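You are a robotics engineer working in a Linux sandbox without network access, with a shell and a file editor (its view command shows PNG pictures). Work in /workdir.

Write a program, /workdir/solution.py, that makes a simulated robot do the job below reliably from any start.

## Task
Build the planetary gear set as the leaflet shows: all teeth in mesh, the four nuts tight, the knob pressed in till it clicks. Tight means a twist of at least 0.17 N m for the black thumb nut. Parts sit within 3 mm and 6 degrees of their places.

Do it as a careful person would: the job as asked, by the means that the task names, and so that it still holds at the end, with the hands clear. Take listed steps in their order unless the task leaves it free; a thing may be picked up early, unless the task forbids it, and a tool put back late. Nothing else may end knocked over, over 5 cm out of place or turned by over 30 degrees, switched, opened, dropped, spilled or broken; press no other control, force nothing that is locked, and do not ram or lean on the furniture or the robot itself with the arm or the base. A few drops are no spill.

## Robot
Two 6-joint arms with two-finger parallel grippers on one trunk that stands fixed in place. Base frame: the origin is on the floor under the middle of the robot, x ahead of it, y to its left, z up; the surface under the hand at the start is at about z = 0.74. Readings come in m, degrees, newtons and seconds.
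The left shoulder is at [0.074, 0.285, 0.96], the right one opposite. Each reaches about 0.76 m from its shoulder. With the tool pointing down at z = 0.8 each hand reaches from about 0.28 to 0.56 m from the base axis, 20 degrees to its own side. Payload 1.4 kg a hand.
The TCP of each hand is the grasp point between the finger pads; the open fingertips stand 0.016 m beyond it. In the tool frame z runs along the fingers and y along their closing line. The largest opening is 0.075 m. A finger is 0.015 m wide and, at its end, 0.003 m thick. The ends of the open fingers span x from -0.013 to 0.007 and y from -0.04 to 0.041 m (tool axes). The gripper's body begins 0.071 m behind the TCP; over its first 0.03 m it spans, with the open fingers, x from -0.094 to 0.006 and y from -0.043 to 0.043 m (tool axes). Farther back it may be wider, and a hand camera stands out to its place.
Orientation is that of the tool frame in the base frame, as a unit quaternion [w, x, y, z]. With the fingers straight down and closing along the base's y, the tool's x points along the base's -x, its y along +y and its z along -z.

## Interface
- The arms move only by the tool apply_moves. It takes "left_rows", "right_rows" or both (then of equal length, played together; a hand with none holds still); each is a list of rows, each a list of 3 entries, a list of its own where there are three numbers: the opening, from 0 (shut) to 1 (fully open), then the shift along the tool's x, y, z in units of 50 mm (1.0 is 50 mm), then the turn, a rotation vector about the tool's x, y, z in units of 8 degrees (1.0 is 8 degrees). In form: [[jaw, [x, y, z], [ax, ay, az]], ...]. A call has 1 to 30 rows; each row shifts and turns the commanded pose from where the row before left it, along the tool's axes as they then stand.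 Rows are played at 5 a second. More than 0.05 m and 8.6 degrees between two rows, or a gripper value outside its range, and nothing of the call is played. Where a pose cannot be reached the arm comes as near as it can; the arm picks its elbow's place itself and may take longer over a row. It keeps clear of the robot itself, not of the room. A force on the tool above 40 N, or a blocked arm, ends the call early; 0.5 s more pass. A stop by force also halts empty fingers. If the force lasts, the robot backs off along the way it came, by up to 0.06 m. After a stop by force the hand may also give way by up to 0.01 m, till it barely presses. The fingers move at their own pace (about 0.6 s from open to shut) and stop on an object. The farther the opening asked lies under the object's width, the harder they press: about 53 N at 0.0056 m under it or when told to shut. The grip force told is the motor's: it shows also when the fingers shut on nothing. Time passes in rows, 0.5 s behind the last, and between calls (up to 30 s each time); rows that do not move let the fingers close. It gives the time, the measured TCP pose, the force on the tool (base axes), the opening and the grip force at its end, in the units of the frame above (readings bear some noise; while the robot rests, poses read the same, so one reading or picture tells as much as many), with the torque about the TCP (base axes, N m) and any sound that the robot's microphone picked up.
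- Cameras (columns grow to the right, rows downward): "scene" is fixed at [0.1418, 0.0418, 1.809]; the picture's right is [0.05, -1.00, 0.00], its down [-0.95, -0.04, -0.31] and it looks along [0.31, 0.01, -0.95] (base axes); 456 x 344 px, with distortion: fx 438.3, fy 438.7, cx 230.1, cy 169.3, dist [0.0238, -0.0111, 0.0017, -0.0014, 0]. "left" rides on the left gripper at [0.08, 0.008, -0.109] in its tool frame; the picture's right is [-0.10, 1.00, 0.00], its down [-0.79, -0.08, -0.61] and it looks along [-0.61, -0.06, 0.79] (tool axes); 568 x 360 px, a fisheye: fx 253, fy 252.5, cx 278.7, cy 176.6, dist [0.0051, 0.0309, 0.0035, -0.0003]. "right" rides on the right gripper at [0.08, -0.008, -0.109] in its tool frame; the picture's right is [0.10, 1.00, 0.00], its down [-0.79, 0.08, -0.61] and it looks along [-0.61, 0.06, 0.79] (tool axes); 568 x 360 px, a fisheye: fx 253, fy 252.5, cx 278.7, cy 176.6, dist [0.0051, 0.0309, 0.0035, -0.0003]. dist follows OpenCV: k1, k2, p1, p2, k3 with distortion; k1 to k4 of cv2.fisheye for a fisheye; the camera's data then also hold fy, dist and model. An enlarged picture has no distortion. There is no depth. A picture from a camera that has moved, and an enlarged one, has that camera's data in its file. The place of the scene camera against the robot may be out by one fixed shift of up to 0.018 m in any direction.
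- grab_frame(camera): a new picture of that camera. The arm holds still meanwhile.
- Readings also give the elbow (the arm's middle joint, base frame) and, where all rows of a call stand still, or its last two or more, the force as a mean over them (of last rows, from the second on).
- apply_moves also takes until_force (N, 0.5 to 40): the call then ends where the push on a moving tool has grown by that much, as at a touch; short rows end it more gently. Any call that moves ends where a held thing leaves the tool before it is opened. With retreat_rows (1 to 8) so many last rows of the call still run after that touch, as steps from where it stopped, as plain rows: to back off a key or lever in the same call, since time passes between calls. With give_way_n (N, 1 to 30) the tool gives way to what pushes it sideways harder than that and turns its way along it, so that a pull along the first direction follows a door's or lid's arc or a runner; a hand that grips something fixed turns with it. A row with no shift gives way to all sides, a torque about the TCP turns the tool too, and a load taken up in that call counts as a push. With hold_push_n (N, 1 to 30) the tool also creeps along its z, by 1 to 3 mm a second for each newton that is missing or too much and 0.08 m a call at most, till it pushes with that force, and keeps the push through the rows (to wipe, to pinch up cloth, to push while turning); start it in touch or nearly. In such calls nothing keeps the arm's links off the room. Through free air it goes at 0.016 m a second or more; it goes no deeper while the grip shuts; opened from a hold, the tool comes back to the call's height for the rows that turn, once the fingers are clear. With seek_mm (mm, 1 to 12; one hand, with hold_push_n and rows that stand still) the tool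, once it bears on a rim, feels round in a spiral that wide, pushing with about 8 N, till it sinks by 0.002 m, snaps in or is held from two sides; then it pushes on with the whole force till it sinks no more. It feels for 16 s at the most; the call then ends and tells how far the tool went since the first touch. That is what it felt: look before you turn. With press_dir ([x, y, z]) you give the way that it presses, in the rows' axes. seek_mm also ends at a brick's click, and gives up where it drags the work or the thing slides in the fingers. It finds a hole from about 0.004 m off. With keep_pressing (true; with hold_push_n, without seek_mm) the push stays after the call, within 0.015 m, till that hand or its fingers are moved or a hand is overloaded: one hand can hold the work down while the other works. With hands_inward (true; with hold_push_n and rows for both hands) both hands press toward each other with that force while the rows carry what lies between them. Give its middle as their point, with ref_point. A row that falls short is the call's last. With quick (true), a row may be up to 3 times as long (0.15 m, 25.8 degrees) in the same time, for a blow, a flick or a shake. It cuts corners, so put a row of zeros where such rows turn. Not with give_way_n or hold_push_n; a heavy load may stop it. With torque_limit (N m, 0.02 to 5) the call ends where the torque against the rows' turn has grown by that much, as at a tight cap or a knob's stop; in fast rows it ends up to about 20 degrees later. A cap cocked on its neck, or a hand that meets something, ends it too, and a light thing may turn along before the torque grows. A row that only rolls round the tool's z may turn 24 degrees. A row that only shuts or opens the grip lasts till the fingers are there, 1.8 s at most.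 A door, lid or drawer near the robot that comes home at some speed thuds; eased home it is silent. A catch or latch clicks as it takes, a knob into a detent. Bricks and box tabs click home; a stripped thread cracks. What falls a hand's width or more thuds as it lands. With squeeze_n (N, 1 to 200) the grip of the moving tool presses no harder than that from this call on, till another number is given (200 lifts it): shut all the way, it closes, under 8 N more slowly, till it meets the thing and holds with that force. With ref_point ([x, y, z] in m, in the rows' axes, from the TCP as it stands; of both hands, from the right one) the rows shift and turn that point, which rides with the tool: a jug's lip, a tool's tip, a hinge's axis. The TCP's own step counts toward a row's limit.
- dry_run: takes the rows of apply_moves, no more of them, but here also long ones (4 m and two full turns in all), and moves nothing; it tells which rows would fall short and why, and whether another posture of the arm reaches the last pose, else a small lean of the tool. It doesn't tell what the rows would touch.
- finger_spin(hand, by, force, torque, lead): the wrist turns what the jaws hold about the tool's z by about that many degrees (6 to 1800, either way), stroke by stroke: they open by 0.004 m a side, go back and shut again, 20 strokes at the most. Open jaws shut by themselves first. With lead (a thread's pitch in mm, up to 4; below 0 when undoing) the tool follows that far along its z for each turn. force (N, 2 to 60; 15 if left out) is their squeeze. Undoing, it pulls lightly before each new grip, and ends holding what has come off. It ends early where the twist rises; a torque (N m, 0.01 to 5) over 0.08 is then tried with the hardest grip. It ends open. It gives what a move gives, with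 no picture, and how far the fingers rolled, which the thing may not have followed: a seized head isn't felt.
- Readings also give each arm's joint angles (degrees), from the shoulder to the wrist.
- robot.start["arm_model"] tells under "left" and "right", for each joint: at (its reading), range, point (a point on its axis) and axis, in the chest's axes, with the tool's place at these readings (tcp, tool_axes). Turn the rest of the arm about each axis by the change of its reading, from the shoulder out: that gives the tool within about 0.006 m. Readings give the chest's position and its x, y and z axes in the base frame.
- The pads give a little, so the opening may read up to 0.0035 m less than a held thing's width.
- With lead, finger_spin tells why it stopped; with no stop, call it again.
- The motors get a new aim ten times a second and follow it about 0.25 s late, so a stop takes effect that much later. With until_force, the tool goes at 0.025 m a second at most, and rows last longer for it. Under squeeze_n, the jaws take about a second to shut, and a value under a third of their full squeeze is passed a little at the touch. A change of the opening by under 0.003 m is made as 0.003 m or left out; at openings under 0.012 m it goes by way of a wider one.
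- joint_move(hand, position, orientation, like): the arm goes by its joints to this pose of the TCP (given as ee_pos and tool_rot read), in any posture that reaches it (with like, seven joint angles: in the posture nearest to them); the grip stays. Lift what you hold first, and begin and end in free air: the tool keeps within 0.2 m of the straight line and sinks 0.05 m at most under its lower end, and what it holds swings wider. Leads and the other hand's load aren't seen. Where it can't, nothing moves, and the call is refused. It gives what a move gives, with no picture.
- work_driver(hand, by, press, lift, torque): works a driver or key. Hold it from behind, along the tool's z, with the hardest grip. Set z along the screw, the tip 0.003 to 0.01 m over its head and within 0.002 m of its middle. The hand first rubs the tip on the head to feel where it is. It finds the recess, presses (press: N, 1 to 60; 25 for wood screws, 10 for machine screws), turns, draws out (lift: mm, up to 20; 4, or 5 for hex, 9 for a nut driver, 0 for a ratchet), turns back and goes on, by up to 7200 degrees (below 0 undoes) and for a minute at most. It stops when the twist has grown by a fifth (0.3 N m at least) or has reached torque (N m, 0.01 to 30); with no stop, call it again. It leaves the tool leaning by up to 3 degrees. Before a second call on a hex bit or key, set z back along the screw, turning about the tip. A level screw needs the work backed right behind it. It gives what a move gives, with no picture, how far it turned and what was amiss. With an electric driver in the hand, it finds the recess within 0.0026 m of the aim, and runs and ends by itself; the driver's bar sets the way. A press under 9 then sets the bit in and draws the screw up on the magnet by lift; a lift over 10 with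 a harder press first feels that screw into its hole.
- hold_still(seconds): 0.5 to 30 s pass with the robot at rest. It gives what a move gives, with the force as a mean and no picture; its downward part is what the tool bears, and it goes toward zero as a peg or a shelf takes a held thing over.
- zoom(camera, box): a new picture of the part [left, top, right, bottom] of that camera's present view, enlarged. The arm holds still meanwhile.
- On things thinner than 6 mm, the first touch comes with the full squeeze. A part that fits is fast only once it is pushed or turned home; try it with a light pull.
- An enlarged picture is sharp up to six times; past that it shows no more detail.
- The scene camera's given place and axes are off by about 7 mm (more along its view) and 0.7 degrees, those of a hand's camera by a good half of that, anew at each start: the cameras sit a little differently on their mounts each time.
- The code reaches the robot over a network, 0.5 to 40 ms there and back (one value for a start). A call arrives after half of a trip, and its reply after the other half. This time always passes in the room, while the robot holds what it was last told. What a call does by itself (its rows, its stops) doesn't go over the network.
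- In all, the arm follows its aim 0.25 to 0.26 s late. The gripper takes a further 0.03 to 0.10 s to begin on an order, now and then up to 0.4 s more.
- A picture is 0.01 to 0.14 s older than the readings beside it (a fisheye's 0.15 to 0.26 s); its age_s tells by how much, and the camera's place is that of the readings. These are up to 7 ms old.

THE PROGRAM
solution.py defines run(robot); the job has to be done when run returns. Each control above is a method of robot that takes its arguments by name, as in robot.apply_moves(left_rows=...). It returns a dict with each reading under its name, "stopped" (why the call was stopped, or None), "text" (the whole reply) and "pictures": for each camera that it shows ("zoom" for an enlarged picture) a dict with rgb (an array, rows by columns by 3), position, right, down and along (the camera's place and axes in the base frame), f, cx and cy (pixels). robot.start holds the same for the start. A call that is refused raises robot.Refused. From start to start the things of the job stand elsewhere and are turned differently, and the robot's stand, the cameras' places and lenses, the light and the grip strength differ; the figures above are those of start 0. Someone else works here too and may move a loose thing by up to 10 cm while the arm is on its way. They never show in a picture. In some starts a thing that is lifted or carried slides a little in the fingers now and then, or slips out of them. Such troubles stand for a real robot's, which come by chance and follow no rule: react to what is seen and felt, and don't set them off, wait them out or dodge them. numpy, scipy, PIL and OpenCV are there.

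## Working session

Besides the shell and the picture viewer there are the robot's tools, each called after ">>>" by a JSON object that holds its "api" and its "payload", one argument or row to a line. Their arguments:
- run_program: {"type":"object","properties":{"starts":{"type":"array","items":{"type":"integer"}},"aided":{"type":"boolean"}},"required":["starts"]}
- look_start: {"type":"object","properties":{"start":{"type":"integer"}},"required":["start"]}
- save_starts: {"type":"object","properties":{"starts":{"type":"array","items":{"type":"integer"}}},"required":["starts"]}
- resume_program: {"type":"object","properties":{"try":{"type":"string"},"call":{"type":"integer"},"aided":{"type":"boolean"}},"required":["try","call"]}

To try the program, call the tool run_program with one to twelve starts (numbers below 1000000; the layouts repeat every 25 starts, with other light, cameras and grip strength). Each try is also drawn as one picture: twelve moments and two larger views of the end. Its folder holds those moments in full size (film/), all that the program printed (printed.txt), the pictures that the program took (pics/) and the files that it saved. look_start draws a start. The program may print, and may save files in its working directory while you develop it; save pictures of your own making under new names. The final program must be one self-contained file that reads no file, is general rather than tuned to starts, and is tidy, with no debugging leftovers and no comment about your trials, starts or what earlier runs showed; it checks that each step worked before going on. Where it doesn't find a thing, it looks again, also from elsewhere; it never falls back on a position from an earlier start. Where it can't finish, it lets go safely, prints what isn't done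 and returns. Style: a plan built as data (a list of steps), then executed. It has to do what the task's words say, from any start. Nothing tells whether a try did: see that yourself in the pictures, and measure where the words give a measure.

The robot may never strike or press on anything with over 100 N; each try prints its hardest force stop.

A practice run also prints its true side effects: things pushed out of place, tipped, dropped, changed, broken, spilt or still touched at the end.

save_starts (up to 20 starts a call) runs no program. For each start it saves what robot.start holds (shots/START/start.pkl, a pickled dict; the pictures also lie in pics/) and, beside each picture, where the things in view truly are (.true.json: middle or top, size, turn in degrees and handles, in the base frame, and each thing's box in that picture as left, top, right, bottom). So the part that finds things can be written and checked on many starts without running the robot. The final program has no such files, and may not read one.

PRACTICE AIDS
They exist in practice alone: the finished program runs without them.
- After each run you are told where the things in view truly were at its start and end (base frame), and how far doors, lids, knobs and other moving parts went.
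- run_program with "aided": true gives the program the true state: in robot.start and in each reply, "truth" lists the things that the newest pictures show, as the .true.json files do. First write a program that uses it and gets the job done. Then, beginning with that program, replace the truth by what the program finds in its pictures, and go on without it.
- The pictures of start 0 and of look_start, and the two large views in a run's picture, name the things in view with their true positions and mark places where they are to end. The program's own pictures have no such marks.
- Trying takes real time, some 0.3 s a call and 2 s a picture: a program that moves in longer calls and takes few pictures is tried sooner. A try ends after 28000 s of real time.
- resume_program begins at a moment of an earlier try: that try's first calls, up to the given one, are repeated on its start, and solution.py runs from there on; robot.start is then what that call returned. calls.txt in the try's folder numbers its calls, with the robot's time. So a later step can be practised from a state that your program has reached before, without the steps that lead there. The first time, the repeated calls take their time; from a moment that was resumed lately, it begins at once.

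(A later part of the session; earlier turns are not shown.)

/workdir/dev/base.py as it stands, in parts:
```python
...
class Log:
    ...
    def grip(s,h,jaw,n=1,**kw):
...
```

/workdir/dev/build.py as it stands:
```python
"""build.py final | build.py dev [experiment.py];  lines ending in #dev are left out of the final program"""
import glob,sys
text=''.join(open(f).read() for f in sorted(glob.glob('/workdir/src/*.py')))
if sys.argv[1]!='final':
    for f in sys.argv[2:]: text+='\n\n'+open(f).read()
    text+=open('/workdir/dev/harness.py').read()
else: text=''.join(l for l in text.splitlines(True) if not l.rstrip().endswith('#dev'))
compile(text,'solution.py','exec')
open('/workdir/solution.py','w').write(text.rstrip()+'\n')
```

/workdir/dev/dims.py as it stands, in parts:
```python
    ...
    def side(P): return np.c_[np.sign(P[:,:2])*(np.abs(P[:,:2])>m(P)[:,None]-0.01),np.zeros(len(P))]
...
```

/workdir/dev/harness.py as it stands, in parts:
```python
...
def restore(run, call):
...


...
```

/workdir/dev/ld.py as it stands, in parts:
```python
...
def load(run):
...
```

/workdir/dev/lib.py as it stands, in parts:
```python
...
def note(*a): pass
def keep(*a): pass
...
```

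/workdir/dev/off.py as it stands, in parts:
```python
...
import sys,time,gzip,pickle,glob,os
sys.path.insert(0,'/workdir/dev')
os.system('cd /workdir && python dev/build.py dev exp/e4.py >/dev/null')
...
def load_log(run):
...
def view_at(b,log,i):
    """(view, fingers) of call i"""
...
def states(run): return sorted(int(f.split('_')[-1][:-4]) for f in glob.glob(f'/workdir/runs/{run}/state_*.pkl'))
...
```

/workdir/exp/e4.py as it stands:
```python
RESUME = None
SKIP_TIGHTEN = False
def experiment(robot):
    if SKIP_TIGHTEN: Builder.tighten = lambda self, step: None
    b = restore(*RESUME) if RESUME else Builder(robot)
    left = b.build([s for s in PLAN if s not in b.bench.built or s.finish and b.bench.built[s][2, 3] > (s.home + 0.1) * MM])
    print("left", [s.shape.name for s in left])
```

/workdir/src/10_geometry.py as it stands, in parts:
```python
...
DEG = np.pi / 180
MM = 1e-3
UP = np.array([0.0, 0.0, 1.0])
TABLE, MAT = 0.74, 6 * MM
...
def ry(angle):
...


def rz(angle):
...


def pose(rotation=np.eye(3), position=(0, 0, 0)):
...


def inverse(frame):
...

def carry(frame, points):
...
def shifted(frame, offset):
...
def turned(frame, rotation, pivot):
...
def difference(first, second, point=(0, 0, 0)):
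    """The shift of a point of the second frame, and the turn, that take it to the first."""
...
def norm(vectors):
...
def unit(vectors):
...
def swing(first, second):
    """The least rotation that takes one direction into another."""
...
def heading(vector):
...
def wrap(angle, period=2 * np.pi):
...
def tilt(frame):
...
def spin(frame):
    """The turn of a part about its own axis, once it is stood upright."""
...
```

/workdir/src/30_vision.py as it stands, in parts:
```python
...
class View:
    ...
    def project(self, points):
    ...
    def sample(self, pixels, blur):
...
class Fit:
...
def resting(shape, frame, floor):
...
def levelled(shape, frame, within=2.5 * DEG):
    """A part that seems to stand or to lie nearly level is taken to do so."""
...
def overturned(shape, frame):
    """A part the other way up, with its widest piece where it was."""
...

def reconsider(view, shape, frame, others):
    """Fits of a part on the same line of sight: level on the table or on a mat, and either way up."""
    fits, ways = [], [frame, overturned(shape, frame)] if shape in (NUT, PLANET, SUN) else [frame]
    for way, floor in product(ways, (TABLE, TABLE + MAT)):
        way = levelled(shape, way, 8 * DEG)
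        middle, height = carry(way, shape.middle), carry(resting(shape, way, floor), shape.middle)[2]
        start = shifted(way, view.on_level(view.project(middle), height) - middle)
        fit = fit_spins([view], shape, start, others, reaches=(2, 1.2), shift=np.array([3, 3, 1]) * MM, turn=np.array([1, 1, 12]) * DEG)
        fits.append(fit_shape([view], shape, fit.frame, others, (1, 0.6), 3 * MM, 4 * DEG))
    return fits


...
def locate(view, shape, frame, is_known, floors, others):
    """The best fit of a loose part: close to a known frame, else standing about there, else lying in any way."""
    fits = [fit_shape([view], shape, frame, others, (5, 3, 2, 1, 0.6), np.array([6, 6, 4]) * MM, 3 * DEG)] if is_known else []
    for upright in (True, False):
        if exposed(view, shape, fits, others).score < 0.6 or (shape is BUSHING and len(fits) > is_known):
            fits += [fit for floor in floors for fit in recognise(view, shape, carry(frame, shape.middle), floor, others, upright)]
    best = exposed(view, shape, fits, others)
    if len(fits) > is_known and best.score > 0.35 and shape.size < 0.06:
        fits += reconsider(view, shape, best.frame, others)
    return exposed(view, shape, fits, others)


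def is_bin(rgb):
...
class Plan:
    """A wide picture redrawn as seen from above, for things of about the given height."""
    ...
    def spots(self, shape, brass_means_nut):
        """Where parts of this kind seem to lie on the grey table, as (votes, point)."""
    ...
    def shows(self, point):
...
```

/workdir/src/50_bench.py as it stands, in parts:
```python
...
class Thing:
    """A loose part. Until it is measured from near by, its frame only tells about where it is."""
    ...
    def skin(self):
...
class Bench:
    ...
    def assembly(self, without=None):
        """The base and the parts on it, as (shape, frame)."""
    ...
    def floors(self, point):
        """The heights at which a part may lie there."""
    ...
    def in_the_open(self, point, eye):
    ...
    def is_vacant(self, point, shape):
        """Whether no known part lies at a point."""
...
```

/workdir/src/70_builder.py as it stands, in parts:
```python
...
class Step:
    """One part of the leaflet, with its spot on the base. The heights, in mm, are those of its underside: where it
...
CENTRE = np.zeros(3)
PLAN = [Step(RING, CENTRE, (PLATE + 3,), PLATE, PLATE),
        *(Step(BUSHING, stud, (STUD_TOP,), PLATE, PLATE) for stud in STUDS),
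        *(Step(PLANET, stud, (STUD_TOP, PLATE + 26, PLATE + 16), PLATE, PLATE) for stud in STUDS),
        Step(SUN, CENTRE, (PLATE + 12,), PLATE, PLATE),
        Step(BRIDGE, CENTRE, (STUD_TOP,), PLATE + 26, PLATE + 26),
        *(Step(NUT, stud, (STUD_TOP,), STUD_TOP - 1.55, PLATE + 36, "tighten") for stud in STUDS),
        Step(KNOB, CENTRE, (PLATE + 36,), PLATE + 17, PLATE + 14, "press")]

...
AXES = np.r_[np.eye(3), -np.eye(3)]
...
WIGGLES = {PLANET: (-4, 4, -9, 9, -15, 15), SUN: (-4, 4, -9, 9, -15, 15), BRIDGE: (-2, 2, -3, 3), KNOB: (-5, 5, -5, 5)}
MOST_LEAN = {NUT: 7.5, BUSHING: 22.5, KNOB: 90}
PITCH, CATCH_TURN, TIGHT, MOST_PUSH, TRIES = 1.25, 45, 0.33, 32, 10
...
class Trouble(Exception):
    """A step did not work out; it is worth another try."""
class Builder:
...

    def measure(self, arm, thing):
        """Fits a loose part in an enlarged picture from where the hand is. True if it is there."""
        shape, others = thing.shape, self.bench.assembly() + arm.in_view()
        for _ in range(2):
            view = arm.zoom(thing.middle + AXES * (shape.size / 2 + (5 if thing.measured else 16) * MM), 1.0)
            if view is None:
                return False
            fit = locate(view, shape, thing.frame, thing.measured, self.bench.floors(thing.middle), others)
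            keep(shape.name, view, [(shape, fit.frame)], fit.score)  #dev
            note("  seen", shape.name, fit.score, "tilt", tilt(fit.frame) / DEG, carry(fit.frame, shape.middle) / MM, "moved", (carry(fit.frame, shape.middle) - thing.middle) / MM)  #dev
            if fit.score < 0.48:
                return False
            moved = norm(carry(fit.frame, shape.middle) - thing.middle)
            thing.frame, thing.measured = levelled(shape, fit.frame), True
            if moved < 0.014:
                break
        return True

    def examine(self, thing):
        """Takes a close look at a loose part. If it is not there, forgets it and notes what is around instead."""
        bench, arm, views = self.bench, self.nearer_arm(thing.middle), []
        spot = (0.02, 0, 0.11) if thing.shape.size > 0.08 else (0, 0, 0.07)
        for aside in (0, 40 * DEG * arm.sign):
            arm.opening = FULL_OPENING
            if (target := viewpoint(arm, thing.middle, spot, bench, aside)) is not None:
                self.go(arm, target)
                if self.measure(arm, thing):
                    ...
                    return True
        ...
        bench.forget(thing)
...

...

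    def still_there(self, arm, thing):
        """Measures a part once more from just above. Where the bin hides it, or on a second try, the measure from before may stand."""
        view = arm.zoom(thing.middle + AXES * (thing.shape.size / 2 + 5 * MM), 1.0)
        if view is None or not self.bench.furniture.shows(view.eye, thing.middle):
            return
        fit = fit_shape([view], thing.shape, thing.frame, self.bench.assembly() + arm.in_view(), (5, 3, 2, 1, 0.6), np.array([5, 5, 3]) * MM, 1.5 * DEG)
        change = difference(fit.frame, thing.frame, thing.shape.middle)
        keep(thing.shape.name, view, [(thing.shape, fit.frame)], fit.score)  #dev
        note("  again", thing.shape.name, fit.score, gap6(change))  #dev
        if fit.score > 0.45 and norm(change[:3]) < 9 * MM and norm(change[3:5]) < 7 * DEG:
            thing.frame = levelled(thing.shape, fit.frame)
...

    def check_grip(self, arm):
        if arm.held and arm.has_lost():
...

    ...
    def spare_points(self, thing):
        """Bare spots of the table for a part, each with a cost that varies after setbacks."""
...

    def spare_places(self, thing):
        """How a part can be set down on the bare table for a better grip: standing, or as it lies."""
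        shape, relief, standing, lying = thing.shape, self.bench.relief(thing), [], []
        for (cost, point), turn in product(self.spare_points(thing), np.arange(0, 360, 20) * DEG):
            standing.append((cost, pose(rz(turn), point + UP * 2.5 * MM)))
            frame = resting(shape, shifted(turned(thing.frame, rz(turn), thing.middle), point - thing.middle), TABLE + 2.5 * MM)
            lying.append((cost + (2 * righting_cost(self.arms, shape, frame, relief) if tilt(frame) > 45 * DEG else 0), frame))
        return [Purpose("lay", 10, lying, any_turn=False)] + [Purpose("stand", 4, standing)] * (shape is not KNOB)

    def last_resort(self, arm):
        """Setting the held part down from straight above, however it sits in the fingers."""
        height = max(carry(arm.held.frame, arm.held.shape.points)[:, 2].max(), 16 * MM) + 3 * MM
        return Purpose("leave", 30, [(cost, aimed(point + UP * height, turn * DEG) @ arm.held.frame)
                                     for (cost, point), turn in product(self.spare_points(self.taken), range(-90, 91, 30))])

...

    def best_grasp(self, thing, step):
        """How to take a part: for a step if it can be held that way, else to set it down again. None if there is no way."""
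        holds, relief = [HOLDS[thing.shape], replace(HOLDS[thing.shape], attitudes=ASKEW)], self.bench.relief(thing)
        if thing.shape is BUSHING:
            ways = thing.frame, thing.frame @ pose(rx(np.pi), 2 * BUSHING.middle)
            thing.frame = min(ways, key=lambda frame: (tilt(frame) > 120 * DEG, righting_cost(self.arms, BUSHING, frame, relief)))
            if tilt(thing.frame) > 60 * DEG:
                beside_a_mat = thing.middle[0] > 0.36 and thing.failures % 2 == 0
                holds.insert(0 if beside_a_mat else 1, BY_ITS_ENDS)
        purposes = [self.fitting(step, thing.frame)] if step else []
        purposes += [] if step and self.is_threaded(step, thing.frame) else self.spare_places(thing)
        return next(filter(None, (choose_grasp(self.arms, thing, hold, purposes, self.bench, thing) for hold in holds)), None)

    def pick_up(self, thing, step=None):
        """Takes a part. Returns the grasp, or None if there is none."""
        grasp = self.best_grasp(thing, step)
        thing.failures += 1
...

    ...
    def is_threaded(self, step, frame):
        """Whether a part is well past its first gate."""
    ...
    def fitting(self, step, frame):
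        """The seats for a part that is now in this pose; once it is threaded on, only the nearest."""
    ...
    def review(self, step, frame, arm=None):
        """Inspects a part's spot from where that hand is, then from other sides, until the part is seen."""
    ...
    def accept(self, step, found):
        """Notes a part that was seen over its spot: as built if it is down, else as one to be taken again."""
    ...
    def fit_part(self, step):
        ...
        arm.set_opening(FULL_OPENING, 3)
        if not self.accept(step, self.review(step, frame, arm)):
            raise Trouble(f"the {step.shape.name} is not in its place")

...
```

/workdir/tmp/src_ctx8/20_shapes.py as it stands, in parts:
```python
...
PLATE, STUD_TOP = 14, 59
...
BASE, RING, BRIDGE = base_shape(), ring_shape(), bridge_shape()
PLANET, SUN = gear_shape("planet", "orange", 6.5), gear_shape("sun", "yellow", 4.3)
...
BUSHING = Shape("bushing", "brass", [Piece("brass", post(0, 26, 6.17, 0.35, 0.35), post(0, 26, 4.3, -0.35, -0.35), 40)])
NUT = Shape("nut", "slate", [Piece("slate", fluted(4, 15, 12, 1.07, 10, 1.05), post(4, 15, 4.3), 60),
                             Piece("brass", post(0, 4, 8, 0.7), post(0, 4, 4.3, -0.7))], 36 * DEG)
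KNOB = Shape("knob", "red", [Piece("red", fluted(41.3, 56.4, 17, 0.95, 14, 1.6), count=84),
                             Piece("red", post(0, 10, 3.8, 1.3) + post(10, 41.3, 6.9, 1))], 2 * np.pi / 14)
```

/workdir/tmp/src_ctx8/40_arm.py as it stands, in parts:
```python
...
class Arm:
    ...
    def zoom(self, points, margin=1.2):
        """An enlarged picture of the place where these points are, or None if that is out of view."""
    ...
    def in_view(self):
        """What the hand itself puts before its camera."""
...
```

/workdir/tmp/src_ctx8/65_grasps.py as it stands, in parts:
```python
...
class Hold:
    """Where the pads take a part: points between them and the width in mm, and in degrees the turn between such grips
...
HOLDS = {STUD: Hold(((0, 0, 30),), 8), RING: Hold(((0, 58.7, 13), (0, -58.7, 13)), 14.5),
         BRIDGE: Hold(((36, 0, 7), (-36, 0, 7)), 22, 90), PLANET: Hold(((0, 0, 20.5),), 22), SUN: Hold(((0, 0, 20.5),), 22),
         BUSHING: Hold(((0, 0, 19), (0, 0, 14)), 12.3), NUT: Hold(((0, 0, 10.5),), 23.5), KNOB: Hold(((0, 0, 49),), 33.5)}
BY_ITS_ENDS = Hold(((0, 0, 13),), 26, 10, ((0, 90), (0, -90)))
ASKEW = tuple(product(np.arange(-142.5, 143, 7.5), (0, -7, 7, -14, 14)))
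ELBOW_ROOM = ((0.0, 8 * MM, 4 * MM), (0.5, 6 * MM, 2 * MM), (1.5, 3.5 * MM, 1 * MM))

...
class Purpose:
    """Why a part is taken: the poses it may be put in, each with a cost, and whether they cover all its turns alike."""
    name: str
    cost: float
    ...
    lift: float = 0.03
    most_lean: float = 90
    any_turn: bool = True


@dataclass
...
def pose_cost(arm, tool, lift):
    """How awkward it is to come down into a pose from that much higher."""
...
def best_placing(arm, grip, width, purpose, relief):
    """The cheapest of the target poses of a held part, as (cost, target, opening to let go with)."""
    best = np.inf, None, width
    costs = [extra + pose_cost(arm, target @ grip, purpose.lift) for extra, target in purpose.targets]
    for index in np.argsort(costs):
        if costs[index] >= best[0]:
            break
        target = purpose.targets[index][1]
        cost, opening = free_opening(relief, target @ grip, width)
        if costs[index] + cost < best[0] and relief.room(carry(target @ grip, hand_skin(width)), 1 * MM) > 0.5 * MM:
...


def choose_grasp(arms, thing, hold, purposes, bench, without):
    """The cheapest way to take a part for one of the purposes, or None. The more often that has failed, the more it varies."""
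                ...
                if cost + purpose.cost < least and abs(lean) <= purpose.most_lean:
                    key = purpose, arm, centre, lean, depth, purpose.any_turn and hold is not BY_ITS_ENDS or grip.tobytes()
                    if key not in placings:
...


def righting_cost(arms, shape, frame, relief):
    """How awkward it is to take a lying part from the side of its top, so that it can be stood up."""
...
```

```bash
cd /workdir; cat > dev/ed.py <<'E'
def sub(path, old, new, count=1):
    path='/workdir/'+path; s=open(path).read(); assert s.count(old)>=1,(path,old[:70]); open(path,'w').write(s.replace(old,new,count))
def between(path, start, end, new):
    path='/workdir/'+path; s=open(path).read(); a=s.index(start); b=s.index(end,a+1); open(path,'w').write(s[:a]+new+s[b:])
V,B,G,N,A,M='src/30_vision.py','src/70_builder.py','src/65_grasps.py','src/50_bench.py','src/40_arm.py','src/60_moves.py'
E
python - <<'E'
import sys; sys.path.insert(0,'dev')
from ed import *
sub(V,'''    if len(fits) > is_known and best.score > 0.35 and shape.size < 0.06:''','''    if best.score > 0.35 and shape.size < 0.06:''')
sub(V,'''def reconsider(view''','''def nearest_twin(shape, frame, other):
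    """Of the poses in which a part looks the same, the one that is turned least from another."""
    if shape is BUSHING and frame[:3, 2] @ other[:3, 2] < 0:
        frame = overturned(shape, frame)
    turn = spin(inverse(frame) @ other)
    return frame @ pose(rz(turn - (wrap(turn, shape.period) if shape.period else 0)))


def reconsider(view''')
between(B,'''    def measure(self, arm, thing):''','''    def examine(self''','''    def close_look(self, arm, shape, frame, is_known):
        """An enlarged picture of the place where a loose part should be, with the best fit there, and whether that is good."""
        middle = carry(frame, shape.middle)
        if (view := arm.zoom(middle + AXES * (shape.size / 2 + 16 * MM), 1.0)) is None:
            return None, Fit(frame), False
        fit = locate(view, shape, frame, is_known, self.bench.floors(middle), self.bench.assembly() + arm.in_view())
        fit.frame = nearest_twin(shape, levelled(shape, fit.frame), frame)
        keep(shape.name, view, [(shape, fit.frame)], fit.score)  #dev
        note("  seen", shape.name, fit.score, "tilt", tilt(fit.frame) / DEG, carry(fit.frame, shape.middle) / MM, "moved", (carry(fit.frame, shape.middle) - middle) / MM)  #dev
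        return view, fit, fit.score > (0.56 if shape is NUT else 0.48)

    def measure(self, arm, thing):
        """Measures a loose part from where the hand is. True if it is there."""
        _, fit, is_good = self.close_look(arm, thing.shape, thing.frame, thing.measured)
        if fit.score > 0.4 and norm(carry(fit.frame, thing.shape.middle) - thing.middle) > 0.014:
            _, fit, is_good = self.close_look(arm, thing.shape, fit.frame, True)
        if is_good:
            thing.frame, thing.measured = fit.frame, True
        return is_good

''')
between(B,'''    def still_there(self, arm, thing):''','''    def check_grip(self''','''    def still_there(self, arm, thing):
        """Measures a part once more from just above. Where the bin hides it, or after many tries, the measure from before may stand."""
        view, fit, is_good = self.close_look(arm, thing.shape, thing.frame, True)
        change = difference(fit.frame, thing.frame, thing.shape.middle)
        if is_good and norm(change[:3]) < 16 * MM and norm(change[3:]) < 10 * DEG:
            thing.frame = fit.frame
        elif is_good or view and thing.failures < 4 and is_bin(view.sample(view.project(thing.skin()[None, ::20]), 1)).mean() < 0.15:
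            raise Trouble(f"the {thing.shape.name} is not where it was")

''')
between(B,'''    def spare_places(self, thing):''','''    def last_resort(self''','''    def spare_places(self, thing):
        """How a part can be set down on the bare table for a better grip: so that it comes to stand, or on its side."""
        def targets(slants):
            for (cost, point), turn, slant in product(points, np.arange(0, 360, 20), slants):
                frame = pose(rz(turn * DEG) @ ry(slant * DEG))
                frame = resting(shape, shifted(frame, point - carry(frame, shape.middle)), TABLE + 2.5 * MM)
                yield cost + (slant - slants[0]) / 12 + (2 * righting_cost(self.arms, shape, frame, relief) if slant > 60 else 0), frame

        shape, relief, points = thing.shape, self.bench.relief(thing), self.spare_points(thing)
        return [Purpose(name, cost, list(targets(slants)), wrist_up=True)
                for name, cost, slants in (("stand", 4, STANDING.get(shape, (0,))), ("lay", 10, LYING.get(shape, (90,)))) if slants]

''')
between(B,'''    def best_grasp(self, thing, step):''','''    def pick_up(self''','''    def best_grasp(self, thing, step):
        """How to take a part: for a step if it can be held that way, else to set it down again. None if there is no way."""
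        usual, relief = HOLDS[thing.shape], self.bench.relief(thing)
        holds = [usual, replace(usual, attitudes=ASKEW), *MAKESHIFTS.get(thing.shape, ())]
        if thing.shape is BUSHING:
            ways = thing.frame, overturned(BUSHING, thing.frame)
            thing.frame = min(ways, key=lambda frame: (tilt(frame) > 120 * DEG, righting_cost(self.arms, BUSHING, frame, relief)))
            if tilt(thing.frame) > 60 * DEG:
                beside_a_mat = thing.middle[0] > 0.36 and thing.failures % 2 == 0
                holds.insert(0 if beside_a_mat else 1, BY_ITS_ENDS)
        seats = [self.fitting(step, thing.frame)] if step else []
        spares = [] if step and self.is_threaded(step, thing.frame) else self.spare_places(thing)
        grasps = (choose_grasp(self.arms, thing, hold, seats * (hold.centres == usual.centres) + spares, self.bench, thing) for hold in holds)
        return next(filter(None, grasps), None)

''')
sub(B,'''        if not self.accept(step, self.review(step, frame, arm)):
''','''        if (found := self.review(step, frame, arm)) is None:
            self.bench.loose.append(Thing(step.shape, self.bench.base @ pose(position=step.spot + UP * (step.rest + 20) * MM), 9, failures=-1))
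        if not self.accept(step, found):
''')
sub(B,'Step(KNOB, CENTRE, (PLATE + 36,)','Step(KNOB, CENTRE, (PLATE + 36, PLATE + 26)')
sub(B,'''MOST_LEAN = {''','''STANDING = {PLANET: (0, 25, 50), SUN: (0, 25, 50), NUT: (0, 20), KNOB: ()}
LYING = {KNOB: (73, 95), RING: (), BRIDGE: ()}
MOST_LEAN = {''')
sub(G,'''ELBOW_ROOM =''','''BY_ITS_TEETH = Hold(((0, 0, 6),), 40.5, 15, tuple(product(np.arange(-180, 180, 7.5), (0,))))
BY_ITS_SHAFT = Hold(((0, 0, 28), (0, 0, 18)), 13.8, 15, tuple(product(np.arange(-150, 151, 7.5), (0, -12, 12, -24, 24))))
MAKESHIFTS = {PLANET: [BY_ITS_TEETH], SUN: [BY_ITS_TEETH], KNOB: [BY_ITS_SHAFT]}
ELBOW_ROOM =''')
sub(G,'''    """Why a part is taken: the poses it may be put in, each with a cost, and whether they cover all its turns alike."""''',
'''    """Why a part is taken: the poses it may be put in, each with a cost, and whether they cover all its turns alike.
    With wrist_up, the part is turned about its axis in them so that the wrist is on its upper side."""''')
sub(G,'''    any_turn: bool = True
''','''    any_turn: bool = True
    wrist_up: bool = False
''')
sub(G,'''    best = np.inf, None, width
    costs = [extra + pose_cost(arm, target @ grip, purpose.lift) for extra, target in purpose.targets]
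''','''    best, roll = (np.inf, None, width), pose(rz(-heading(grip[:3, 2]) * purpose.wrist_up))
    costs = [extra + pose_cost(arm, target @ roll @ grip, purpose.lift) for extra, target in purpose.targets]
''')
sub(G,'''        target = purpose.targets[index][1]
''','''        target = purpose.targets[index][1] @ roll
''')
sub(G,'''purpose.any_turn and hold is not BY_ITS_ENDS or grip.tobytes()''','''purpose.any_turn or grip.tobytes()''')
E
grep -n "def spin" -A3 src/10_geometry.py; grep -n "def heading" -A3 src/10_geometry.py; grep -n "def difference" -A5 src/10_geometry.py
cat > tmp/t5.py <<'E'
import sys; sys.path.insert(0,'/workdir/dev')
from off import *
def chain(b,th,step,n=5):
    b.bench.loose=[t for t in b.bench.loose if t.shape is not th.shape]+[th]
    for k in range(n):
        t=time.time(); gr=b.best_grasp(th,step)
        print('  tilt %.0f'%(tilt(th.frame)/DEG),th.middle.round(3),gr and (gr.arm.side,gr.purpose.name,'w',gr.hold.width,'lean',round(180-tilt(th.frame@gr.grip)/DEG),'in part',round(180-tilt(gr.grip)/DEG),gr.opening),'%.1fs'%(time.time()-t))
        if not gr or gr.purpose.name=='fit': break
        c,target,o=best_placing(gr.arm,gr.grip,gr.hold.width*MM,gr.purpose,b.bench.relief(th)); print('     put tilt %.0f lean %.0f'%(tilt(target)/DEG,180-tilt(target@gr.grip)/DEG))
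        if gr.purpose.name=='stand': target=levelled(th.shape,target,60*DEG) if tilt(target)<55*DEG else target
        if th.shape is KNOB: target=turned(target,swing(target[:3,2],unit(unit(target[:3,2]*[1,1,0])*np.sin(73*DEG)+UP*np.cos(73*DEG))),carry(target,UP*.045))
        th.frame=resting(th.shape,target,TABLE)
def fitted(run,c,tag): return [f for f in pickle.load(open(f'/workdir/runs/{run}/fits.pkl','rb')) if f[0]<=c and f[1]==tag and f[5]>.6][-1][4][0][1]
if sys.argv[1]=='a':
  for run,c in (('033_start42',9999),('033_start35',912)):
    print(run); b=restore(run,states(run)[-1]); chain(b,Thing(KNOB,fitted(run,c,'knob'),1,True),PLAN[15])
  print('nut'); b=restore('033_start41',759); chain(b,Thing(NUT,overturned(NUT,fitted('033_start41',823,'nut')),1,True),PLAN[14])
  print('nut45'); b=restore('033_start45',684); chain(b,Thing(NUT,levelled(NUT,fitted('033_start45',709,'nut')),1,True),PLAN[14])
else:
  b=restore('033_start45',305)
  for slant,way in ((180,0),(125,30),(125,200),(90,100),(0,0)):
    print('planet',slant); chain(b,Thing(PLANET,resting(PLANET,pose(rz(way*DEG)@ry(slant*DEG),[.4,-.15,.75]),TABLE),1,True),PLAN[7])
  for way in (0,90):
    print('bushing'); chain(b,Thing(BUSHING,resting(BUSHING,pose(rz(way*DEG)@ry(90*DEG),[.42,-.2,.75]),TABLE),1,True),PLAN[4])
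E
export OMP_NUM_THREADS=1; python tmp/t5.py a > tmp/a.txt 2>&1 & sleep 4; python tmp/t5.py b > tmp/b.txt 2>&1; wait; cat tmp/a.txt tmp/b.txt
```

```text
117:def spin(frame):
118-    """The turn of a part about its own axis, once it is stood upright."""
119-    return heading(swing(frame[:3, 2], UP) @ frame[:3, 0])
120-
101:def heading(vector):
102-    return float(np.arctan2(vector[1], vector[0]))
103-
104-
76:def difference(first, second, point=(0, 0, 0)):
77-    """The shift of a point of the second frame, and the turn, that take it to the first."""
78-    return np.r_[carry(first, point) - carry(second, point), rotvec(first[:3, :3] @ second[:3, :3].T)]
79-
80-
81-def norm(vectors):
033_start42
  tilt 73 [0.623 0.308 0.752] ('left', 'lay', 'w', 13.8, 'lean', 22, 'in part', 90, 0.020800000000000003) 2.3s
     put tilt 73 lean 17
  tilt 73 [0.292 0.18  0.752] ('right', 'fit', 'w', 33.5, 'lean', 43, 'in part', 30, 0.0495) 0.5s
033_start35
  tilt 179 [0.381 0.329 0.767] None 2.0s
nut
  tilt 179 [ 0.431 -0.098  0.752] None 0.9s
nut45
  tilt 90 [ 0.39  -0.344  0.751] ('right', 'lay', 'w', 23.5, 'lean', 0, 'in part', 90, 0.0395) 0.6s
     put tilt 90 lean 0
  tilt 90 [ 0.33  -0.3    0.752] ('left', 'stand', 'w', 23.5, 'lean', 52, 'in part', 38, 0.0395) 0.6s
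     put tilt 0 lean 38
  tilt 0 [ 0.3   -0.18   0.747] ('right', 'fit', 'w', 23.5, 'lean', 0, 'in part', 0, 0.0395) 0.4s
planet 180
  tilt 180 [ 0.4   -0.15   0.752] None 1.0s
planet 125
  tilt 125 [ 0.409 -0.145  0.756] ('left', 'stand', 'w', 40.5, 'lean', 38, 'in part', 90, 0.052500000000000005) 1.5s
     put tilt 50 lean 40
  tilt 0 [0.26  0.2   0.752] ('left', 'fit', 'w', 22, 'lean', 0, 'in part', 0, 0.038) 0.5s
planet 125
  tilt 125 [ 0.391 -0.153  0.756] ('right', 'stand', 'w', 40.5, 'lean', 42, 'in part', 82, 0.0565) 2.7s
     put tilt 50 lean 32
  tilt 0 [ 0.3   -0.18   0.752] ('right', 'fit', 'w', 22, 'lean', 0, 'in part', 0, 0.038) 0.5s
planet 90
  tilt 90 [ 0.398 -0.138  0.76 ] ('left', 'stand', 'w', 22, 'lean', 45, 'in part', 45, 0.034) 0.5s
     put tilt 0 lean 45
  tilt 0 [0.26  0.2   0.752] ('left', 'fit', 'w', 22, 'lean', 0, 'in part', 0, 0.038) 0.4s
planet 0
  tilt 0 [ 0.4   -0.15   0.752] ('right', 'fit', 'w', 22, 'lean', 0, 'in part', 0, 0.038) 0.4s
bushing
  tilt 90 [ 0.433 -0.2    0.746] ('right', 'lay', 'w', 26, 'lean', 0, 'in part', 90, 0.042) 0.3s
     put tilt 90 lean 0
  tilt 90 [ 0.33  -0.23   0.746] ('right', 'stand', 'w', 12.3, 'lean', 45, 'in part', 45, 0.0283) 0.9s
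     put tilt 0 lean 45
  tilt 0 [ 0.33  -0.23   0.753] ('right', 'stand', 'w', 12.3, 'lean', 0, 'in part', 0, 0.0283) 1.5s
     put tilt 0 lean 0
  tilt 0 [ 0.33  -0.23   0.753] ('right', 'stand', 'w', 12.3, 'lean', 0, 'in part', 0, 0.0283) 1.5s
     put tilt 0 lean 0
  tilt 0 [ 0.33  -0.23   0.753] ('right', 'stand', 'w', 12.3, 'lean', 0, 'in part', 0, 0.0283) 1.6s
     put tilt 0 lean 0
bushing
  tilt 90 [ 0.42  -0.187  0.746] ('right', 'lay', 'w', 26, 'lean', 0, 'in part', 90, 0.038000000000000006) 0.3s
     put tilt 90 lean 0
  tilt 90 [ 0.33  -0.23   0.746] ('right', 'stand', 'w', 12.3, 'lean', 45, 'in part', 45, 0.0283) 1.1s
     put tilt 0 lean 45
  tilt 0 [ 0.33  -0.23   0.753] ('right', 'stand', 'w', 12.3, 'lean', 0, 'in part', 0, 0.0283) 1.7s
     put tilt 0 lean 0
  tilt 0 [ 0.33  -0.23   0.753] ('right', 'stand', 'w', 12.3, 'lean', 0, 'in part', 0, 0.0283) 1.6s
     put tilt 0 lean 0
  tilt 0 [ 0.33  -0.23   0.753] ('right', 'stand', 'w', 12.3, 'lean', 0, 'in part', 0, 0.0283) 1.7s
     put tilt 0 lean 0
```

```bash
cd /workdir; python - <<'E'
import sys; sys.path.insert(0,'dev')
from ed import *
sub(G,'most_lean: float = 90','most_lean: float = 180')
sub(G,'''MAKESHIFTS = {PLANET: [BY_ITS_TEETH], SUN: [BY_ITS_TEETH], KNOB: [BY_ITS_SHAFT]}''','''BY_ITS_BOSS_SIDE = Hold(((0, 0, 7),), 23.5, 15, ASKEW)
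MAKESHIFTS = {PLANET: [BY_ITS_TEETH], SUN: [BY_ITS_TEETH], KNOB: [BY_ITS_SHAFT], NUT: [BY_ITS_BOSS_SIDE]}''')
E
sed -i 's/for way in (0,90):/for way in ():/' tmp/t5.py
export OMP_NUM_THREADS=1; python tmp/t5.py a > tmp/a.txt 2>&1 & sleep 4; python tmp/t5.py b > tmp/b.txt 2>&1; wait; cat tmp/a.txt; head -9 tmp/b.txt
python - <<'E'
import sys; sys.path.insert(0,'dev')
from off import *
np.set_printoptions(suppress=True,linewidth=200,precision=3)
for run,a,z,tgt in (('033_start45',728,870,[0.347,-0.333,0.752]),('033_start41',759,822,[0.431,-0.098,0.752])):
  log=load_log(run); b=restore(run,max(s for s in states(run) if s<=a)); tgt=np.array(tgt); other=[]
  for c in [i for i in range(a,z) if log[i][0]=='grab_frame']:
    v,f=view_at(b,log,c); pl=Plan(v,TABLE+0.016,f)
    sp=[(round(float(s),2),p) for s,p in pl.spots(NUT,True) if b.bench.in_the_open(p,v.eye) and b.bench.is_vacant(p,NUT)]
    old=[(round(float(s),2),p) for s,p in pl.spots(NUT,False) if b.bench.in_the_open(p,v.eye) and b.bench.is_vacant(p,NUT)]
    near=lambda L:[s for s,p in L if norm((p-tgt)[:2])<0.018]
    if pl.shows(tgt) or near(sp): print(c,near(old),near(sp),end=' | ')
    other+=[(s,c,p[:2].round(2).tolist()) for s,p in sp if norm((p-tgt)[:2])>0.018]
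  print('\n false',sorted(other)[::-1][:8])
E
```

```text
033_start42
  tilt 73 [0.623 0.308 0.752] ('left', 'lay', 'w', 13.8, 'lean', 28, 'in part', 98, 0.025800000000000003) 3.0s
     put tilt 73 lean 24
  tilt 73 [0.322 0.23  0.752] ('left', 'fit', 'w', 33.5, 'lean', 35, 'in part', 38, 0.0495) 0.4s
033_start35
  tilt 179 [0.381 0.329 0.767] ('left', 'lay', 'w', 33.5, 'lean', 52, 'in part', 128, 0.0495) 1.9s
     put tilt 95 lean 32
  tilt 73 [0.322 0.299 0.752] ('right', 'fit', 'w', 33.5, 'lean', 51, 'in part', 22, 0.0495) 0.5s
nut
  tilt 179 [ 0.431 -0.098  0.752] ('right', 'lay', 'w', 23.5, 'lean', 52, 'in part', 128, 0.0395) 4.2s
     put tilt 90 lean 38
  tilt 90 [ 0.3   -0.18   0.752] ('left', 'stand', 'w', 23.5, 'lean', 45, 'in part', 45, 0.0395) 0.7s
     put tilt 0 lean 45
  tilt 0 [0.26  0.2   0.747] ('left', 'fit', 'w', 23.5, 'lean', 0, 'in part', 0, 0.0395) 0.4s
nut45
  tilt 90 [ 0.39  -0.344  0.751] ('right', 'lay', 'w', 23.5, 'lean', 0, 'in part', 90, 0.0395) 0.6s
     put tilt 90 lean 0
  tilt 90 [ 0.33  -0.3    0.752] ('left', 'stand', 'w', 23.5, 'lean', 52, 'in part', 38, 0.0395) 0.5s
     put tilt 0 lean 38
  tilt 0 [ 0.3   -0.18   0.747] ('right', 'fit', 'w', 23.5, 'lean', 0, 'in part', 0, 0.0395) 0.4s
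planet 180
  tilt 180 [ 0.4   -0.15   0.752] ('right', 'lay', 'w', 40.5, 'lean', 52, 'in part', 128, 0.0565) 3.7s
     put tilt 90 lean 38
  tilt 90 [ 0.3   -0.18   0.759] ('left', 'stand', 'w', 22, 'lean', 52, 'in part', 38, 0.034) 0.6s
     put tilt 0 lean 38
  tilt 0 [0.26  0.2   0.752] ('left', 'fit', 'w', 22, 'lean', 0, 'in part', 0, 0.038) 0.4s
planet 125
  tilt 125 [ 0.409 -0.145  0.756] ('right', 'stand', 'w', 40.5, 'lean', 20, 'in part', 105, 0.0565) 3.7s
     put tilt 50 lean 55
730 [0.29] [1.0, 1.0, 1.0, 1.0, 1.0, 1.0, 1.0, 1.0, 1.0, 1.0, 1.0, 1.0, 1.0, 1.0, 1.0, 1.0, 1.0, 1.0, 1.0, 1.0, 1.0, 1.0, 1.0, 1.0, 1.0, 1.0, 1.0, 1.0, 1.0, 1.0, 1.0, 1.0, 1.0, 1.0, 1.0, 1.0, 1.0, 1.0, 1.0] | 733 [] [1.0, 1.0, 1.0, 1.0, 1.0] | 743 [0.37] [0.95] | 746 [0.47] [0.76] | 749 [] [0.91] | 753 [] [1.0] | 773 [0.25] [0.8] | 776 [0.41] [0.96] | 779 [0.35] [0.99] | 783 [0.37] [1.0] | 786 [0.31] [1.0] | 789 [0.32] [1.0] | 792 [0.29] [0.96] | 799 [0.27] [0.44] | 815 [] [0.31] | 817 [] [0.93] | 836 [0.41] [0.41] | 
 false [(1.0, 833, [0.32, 0.11]), (1.0, 833, [0.32, 0.11]), (1.0, 833, [0.32, 0.11]), (1.0, 833, [0.32, 0.11]), (1.0, 833, [0.32, 0.11]), (1.0, 833, [0.32, 0.11]), (1.0, 833, [0.32, 0.11]), (1.0, 833, [0.32, 0.11])]
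764 [0.53] [0.86] | 770 [] [0.85] | 782 [0.69] [0.87] | 788 [0.9] [0.9] | 790 [0.57] [0.84] | 800 [] [0.72] | 805 [0.46] [0.92] | 807 [] [0.84] | 810 [0.44] [0.8] | 816 [] [0.86] | 
 false [(0.89, 782, [0.39, 0.15]), (0.85, 816, [0.43, -0.25]), (0.79, 788, [0.35, 0.24]), (0.75, 810, [0.43, -0.29]), (0.7, 800, [0.43, -0.28]), (0.69, 800, [0.38, 0.01]), (0.69, 764, [0.43, -0.3]), (0.65, 807, [0.38, -0.27])]
```

```bash
cd /workdir && ls && wc -l src/* && grep -n "def bosses" -A45 src/30_vision*
```

```text
dev
exp
pics
runs
shots
solution.py
src
start0
tmp
   121 src/10_geometry.py
   233 src/20_shapes.py
   443 src/30_vision.py
   272 src/40_arm.py
   162 src/50_bench.py
    60 src/60_moves.py
   121 src/65_grasps.py
   764 src/70_builder.py
     5 src/90_run.py
  2181 total
393:    def bosses(self):
394-        """For each cell, how much it looks like a dark nut that shows its brass side."""
395-        brass = self.share((likeness(self.rgb, "brass") > 0.4) & self.valid, 0, 11 * MM)
396-        dark = self.share((self.darkness(16 * MM) > 0.35) & (self.tint < 0.2), 0, 12 * MM)
397-        return np.clip(brass / 0.07, 0, 1) * np.clip(dark / 0.55, 0, 1) * np.clip(1 - self.share(self.tint > 0.2, 16 * MM, 24 * MM) / 0.15, 0, 1)
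398-
399-    def spots(self, shape, brass_means_nut):
400-        """Where parts of this kind seem to lie on the grey table, as (votes, point)."""
401-        inner, outer, around = np.array(SPOT_RADII[shape]) * MM
402-        if shape is NUT:
403-            votes = self.share(np.maximum(self.dark_discs(), self.bosses() if brass_means_nut else 0), 0, 2 * MM)
404-        else:
405-            rivals = [likeness(self.rgb, other) for other in RIVALS.get(shape.colour, ())]
406-            own = likeness(self.rgb, shape.colour)
407-            marks = np.clip(2 * own - 0.4, 0, 1) * self.valid * np.all([own > rival for rival in rivals], 0)
408-            votes = self.share(marks, inner, outer) - 2 * self.share(marks, around, around + 5 * MM)
409-        votes *= self.share((self.tint < 0.16) | ~self.valid, around, around + 0.02) > 0.5
410-        peaks = (votes > 0.25) & (votes == cv2.dilate(votes, np.ones((2 * int(outer / self.STEP) + 5,) * 2)))
411-        return list(zip(votes[peaks], self.points[peaks]))
412-
413-    def shows(self, point):
414-        cell = np.round((point - self.points[0, 0])[:2] / self.STEP).astype(int)
415-        return bool((cell > 8).all() and (cell < len(self.valid) - 8).all() and self.valid[cell[0] - 8:cell[0] + 8, cell[1] - 8:cell[1] + 8].all())
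416-
417-    def bin_cells(self):
418-        """The points of the plan that the light blue bin covers."""
419-        marks = cv2.morphologyEx(np.uint8(is_bin(self.rgb) & self.valid), cv2.MORPH_OPEN, self.disc(4 * MM))
420-        _, labels, stats, _ = cv2.connectedComponentsWithStats(marks)
421-        large = np.isin(labels, np.flatnonzero(stats[1:, 4] * self.STEP ** 2 > 0.04 ** 2) + 1)
422-        if large.any():
423-            return cv2.fillConvexPoly(np.zeros_like(marks), cv2.convexHull(np.int32(np.argwhere(large)[:, ::-1])), 1) > 0
424-        return large
425-
426-
427-def landmarks(views):
428-    """Points in the room that two of the pictures agree on."""
429-    sift, features, points = cv2.SIFT_create(), [], [np.zeros((0, 3))]
430-    for view in views:
431-        keys, looks = sift.detectAndCompute(np.uint8(np.clip(view.rgb.mean(-1), 0, 255)), None)
432-        if len(keys) > 10:
433-            features.append((view.eye, view.rays([key.pt for key in keys]), looks))
434-    for (eye, rays, looks), (other_eye, other_rays, other_looks) in combinations(features, 2):
435-        pairs = [(a.queryIdx, a.trainIdx) for a, b in cv2.BFMatcher().knnMatch(looks, other_looks, 2) if a.distance < 0.75 * b.distance]
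436-        first, second = rays[[a for a, _ in pairs]], other_rays[[b for _, b in pairs]]
437-        across = np.cross(first, second)
438-        depth = (np.cross(other_eye - eye, second) * across).sum(1) / (norm(across) ** 2 + 1e-12)
```

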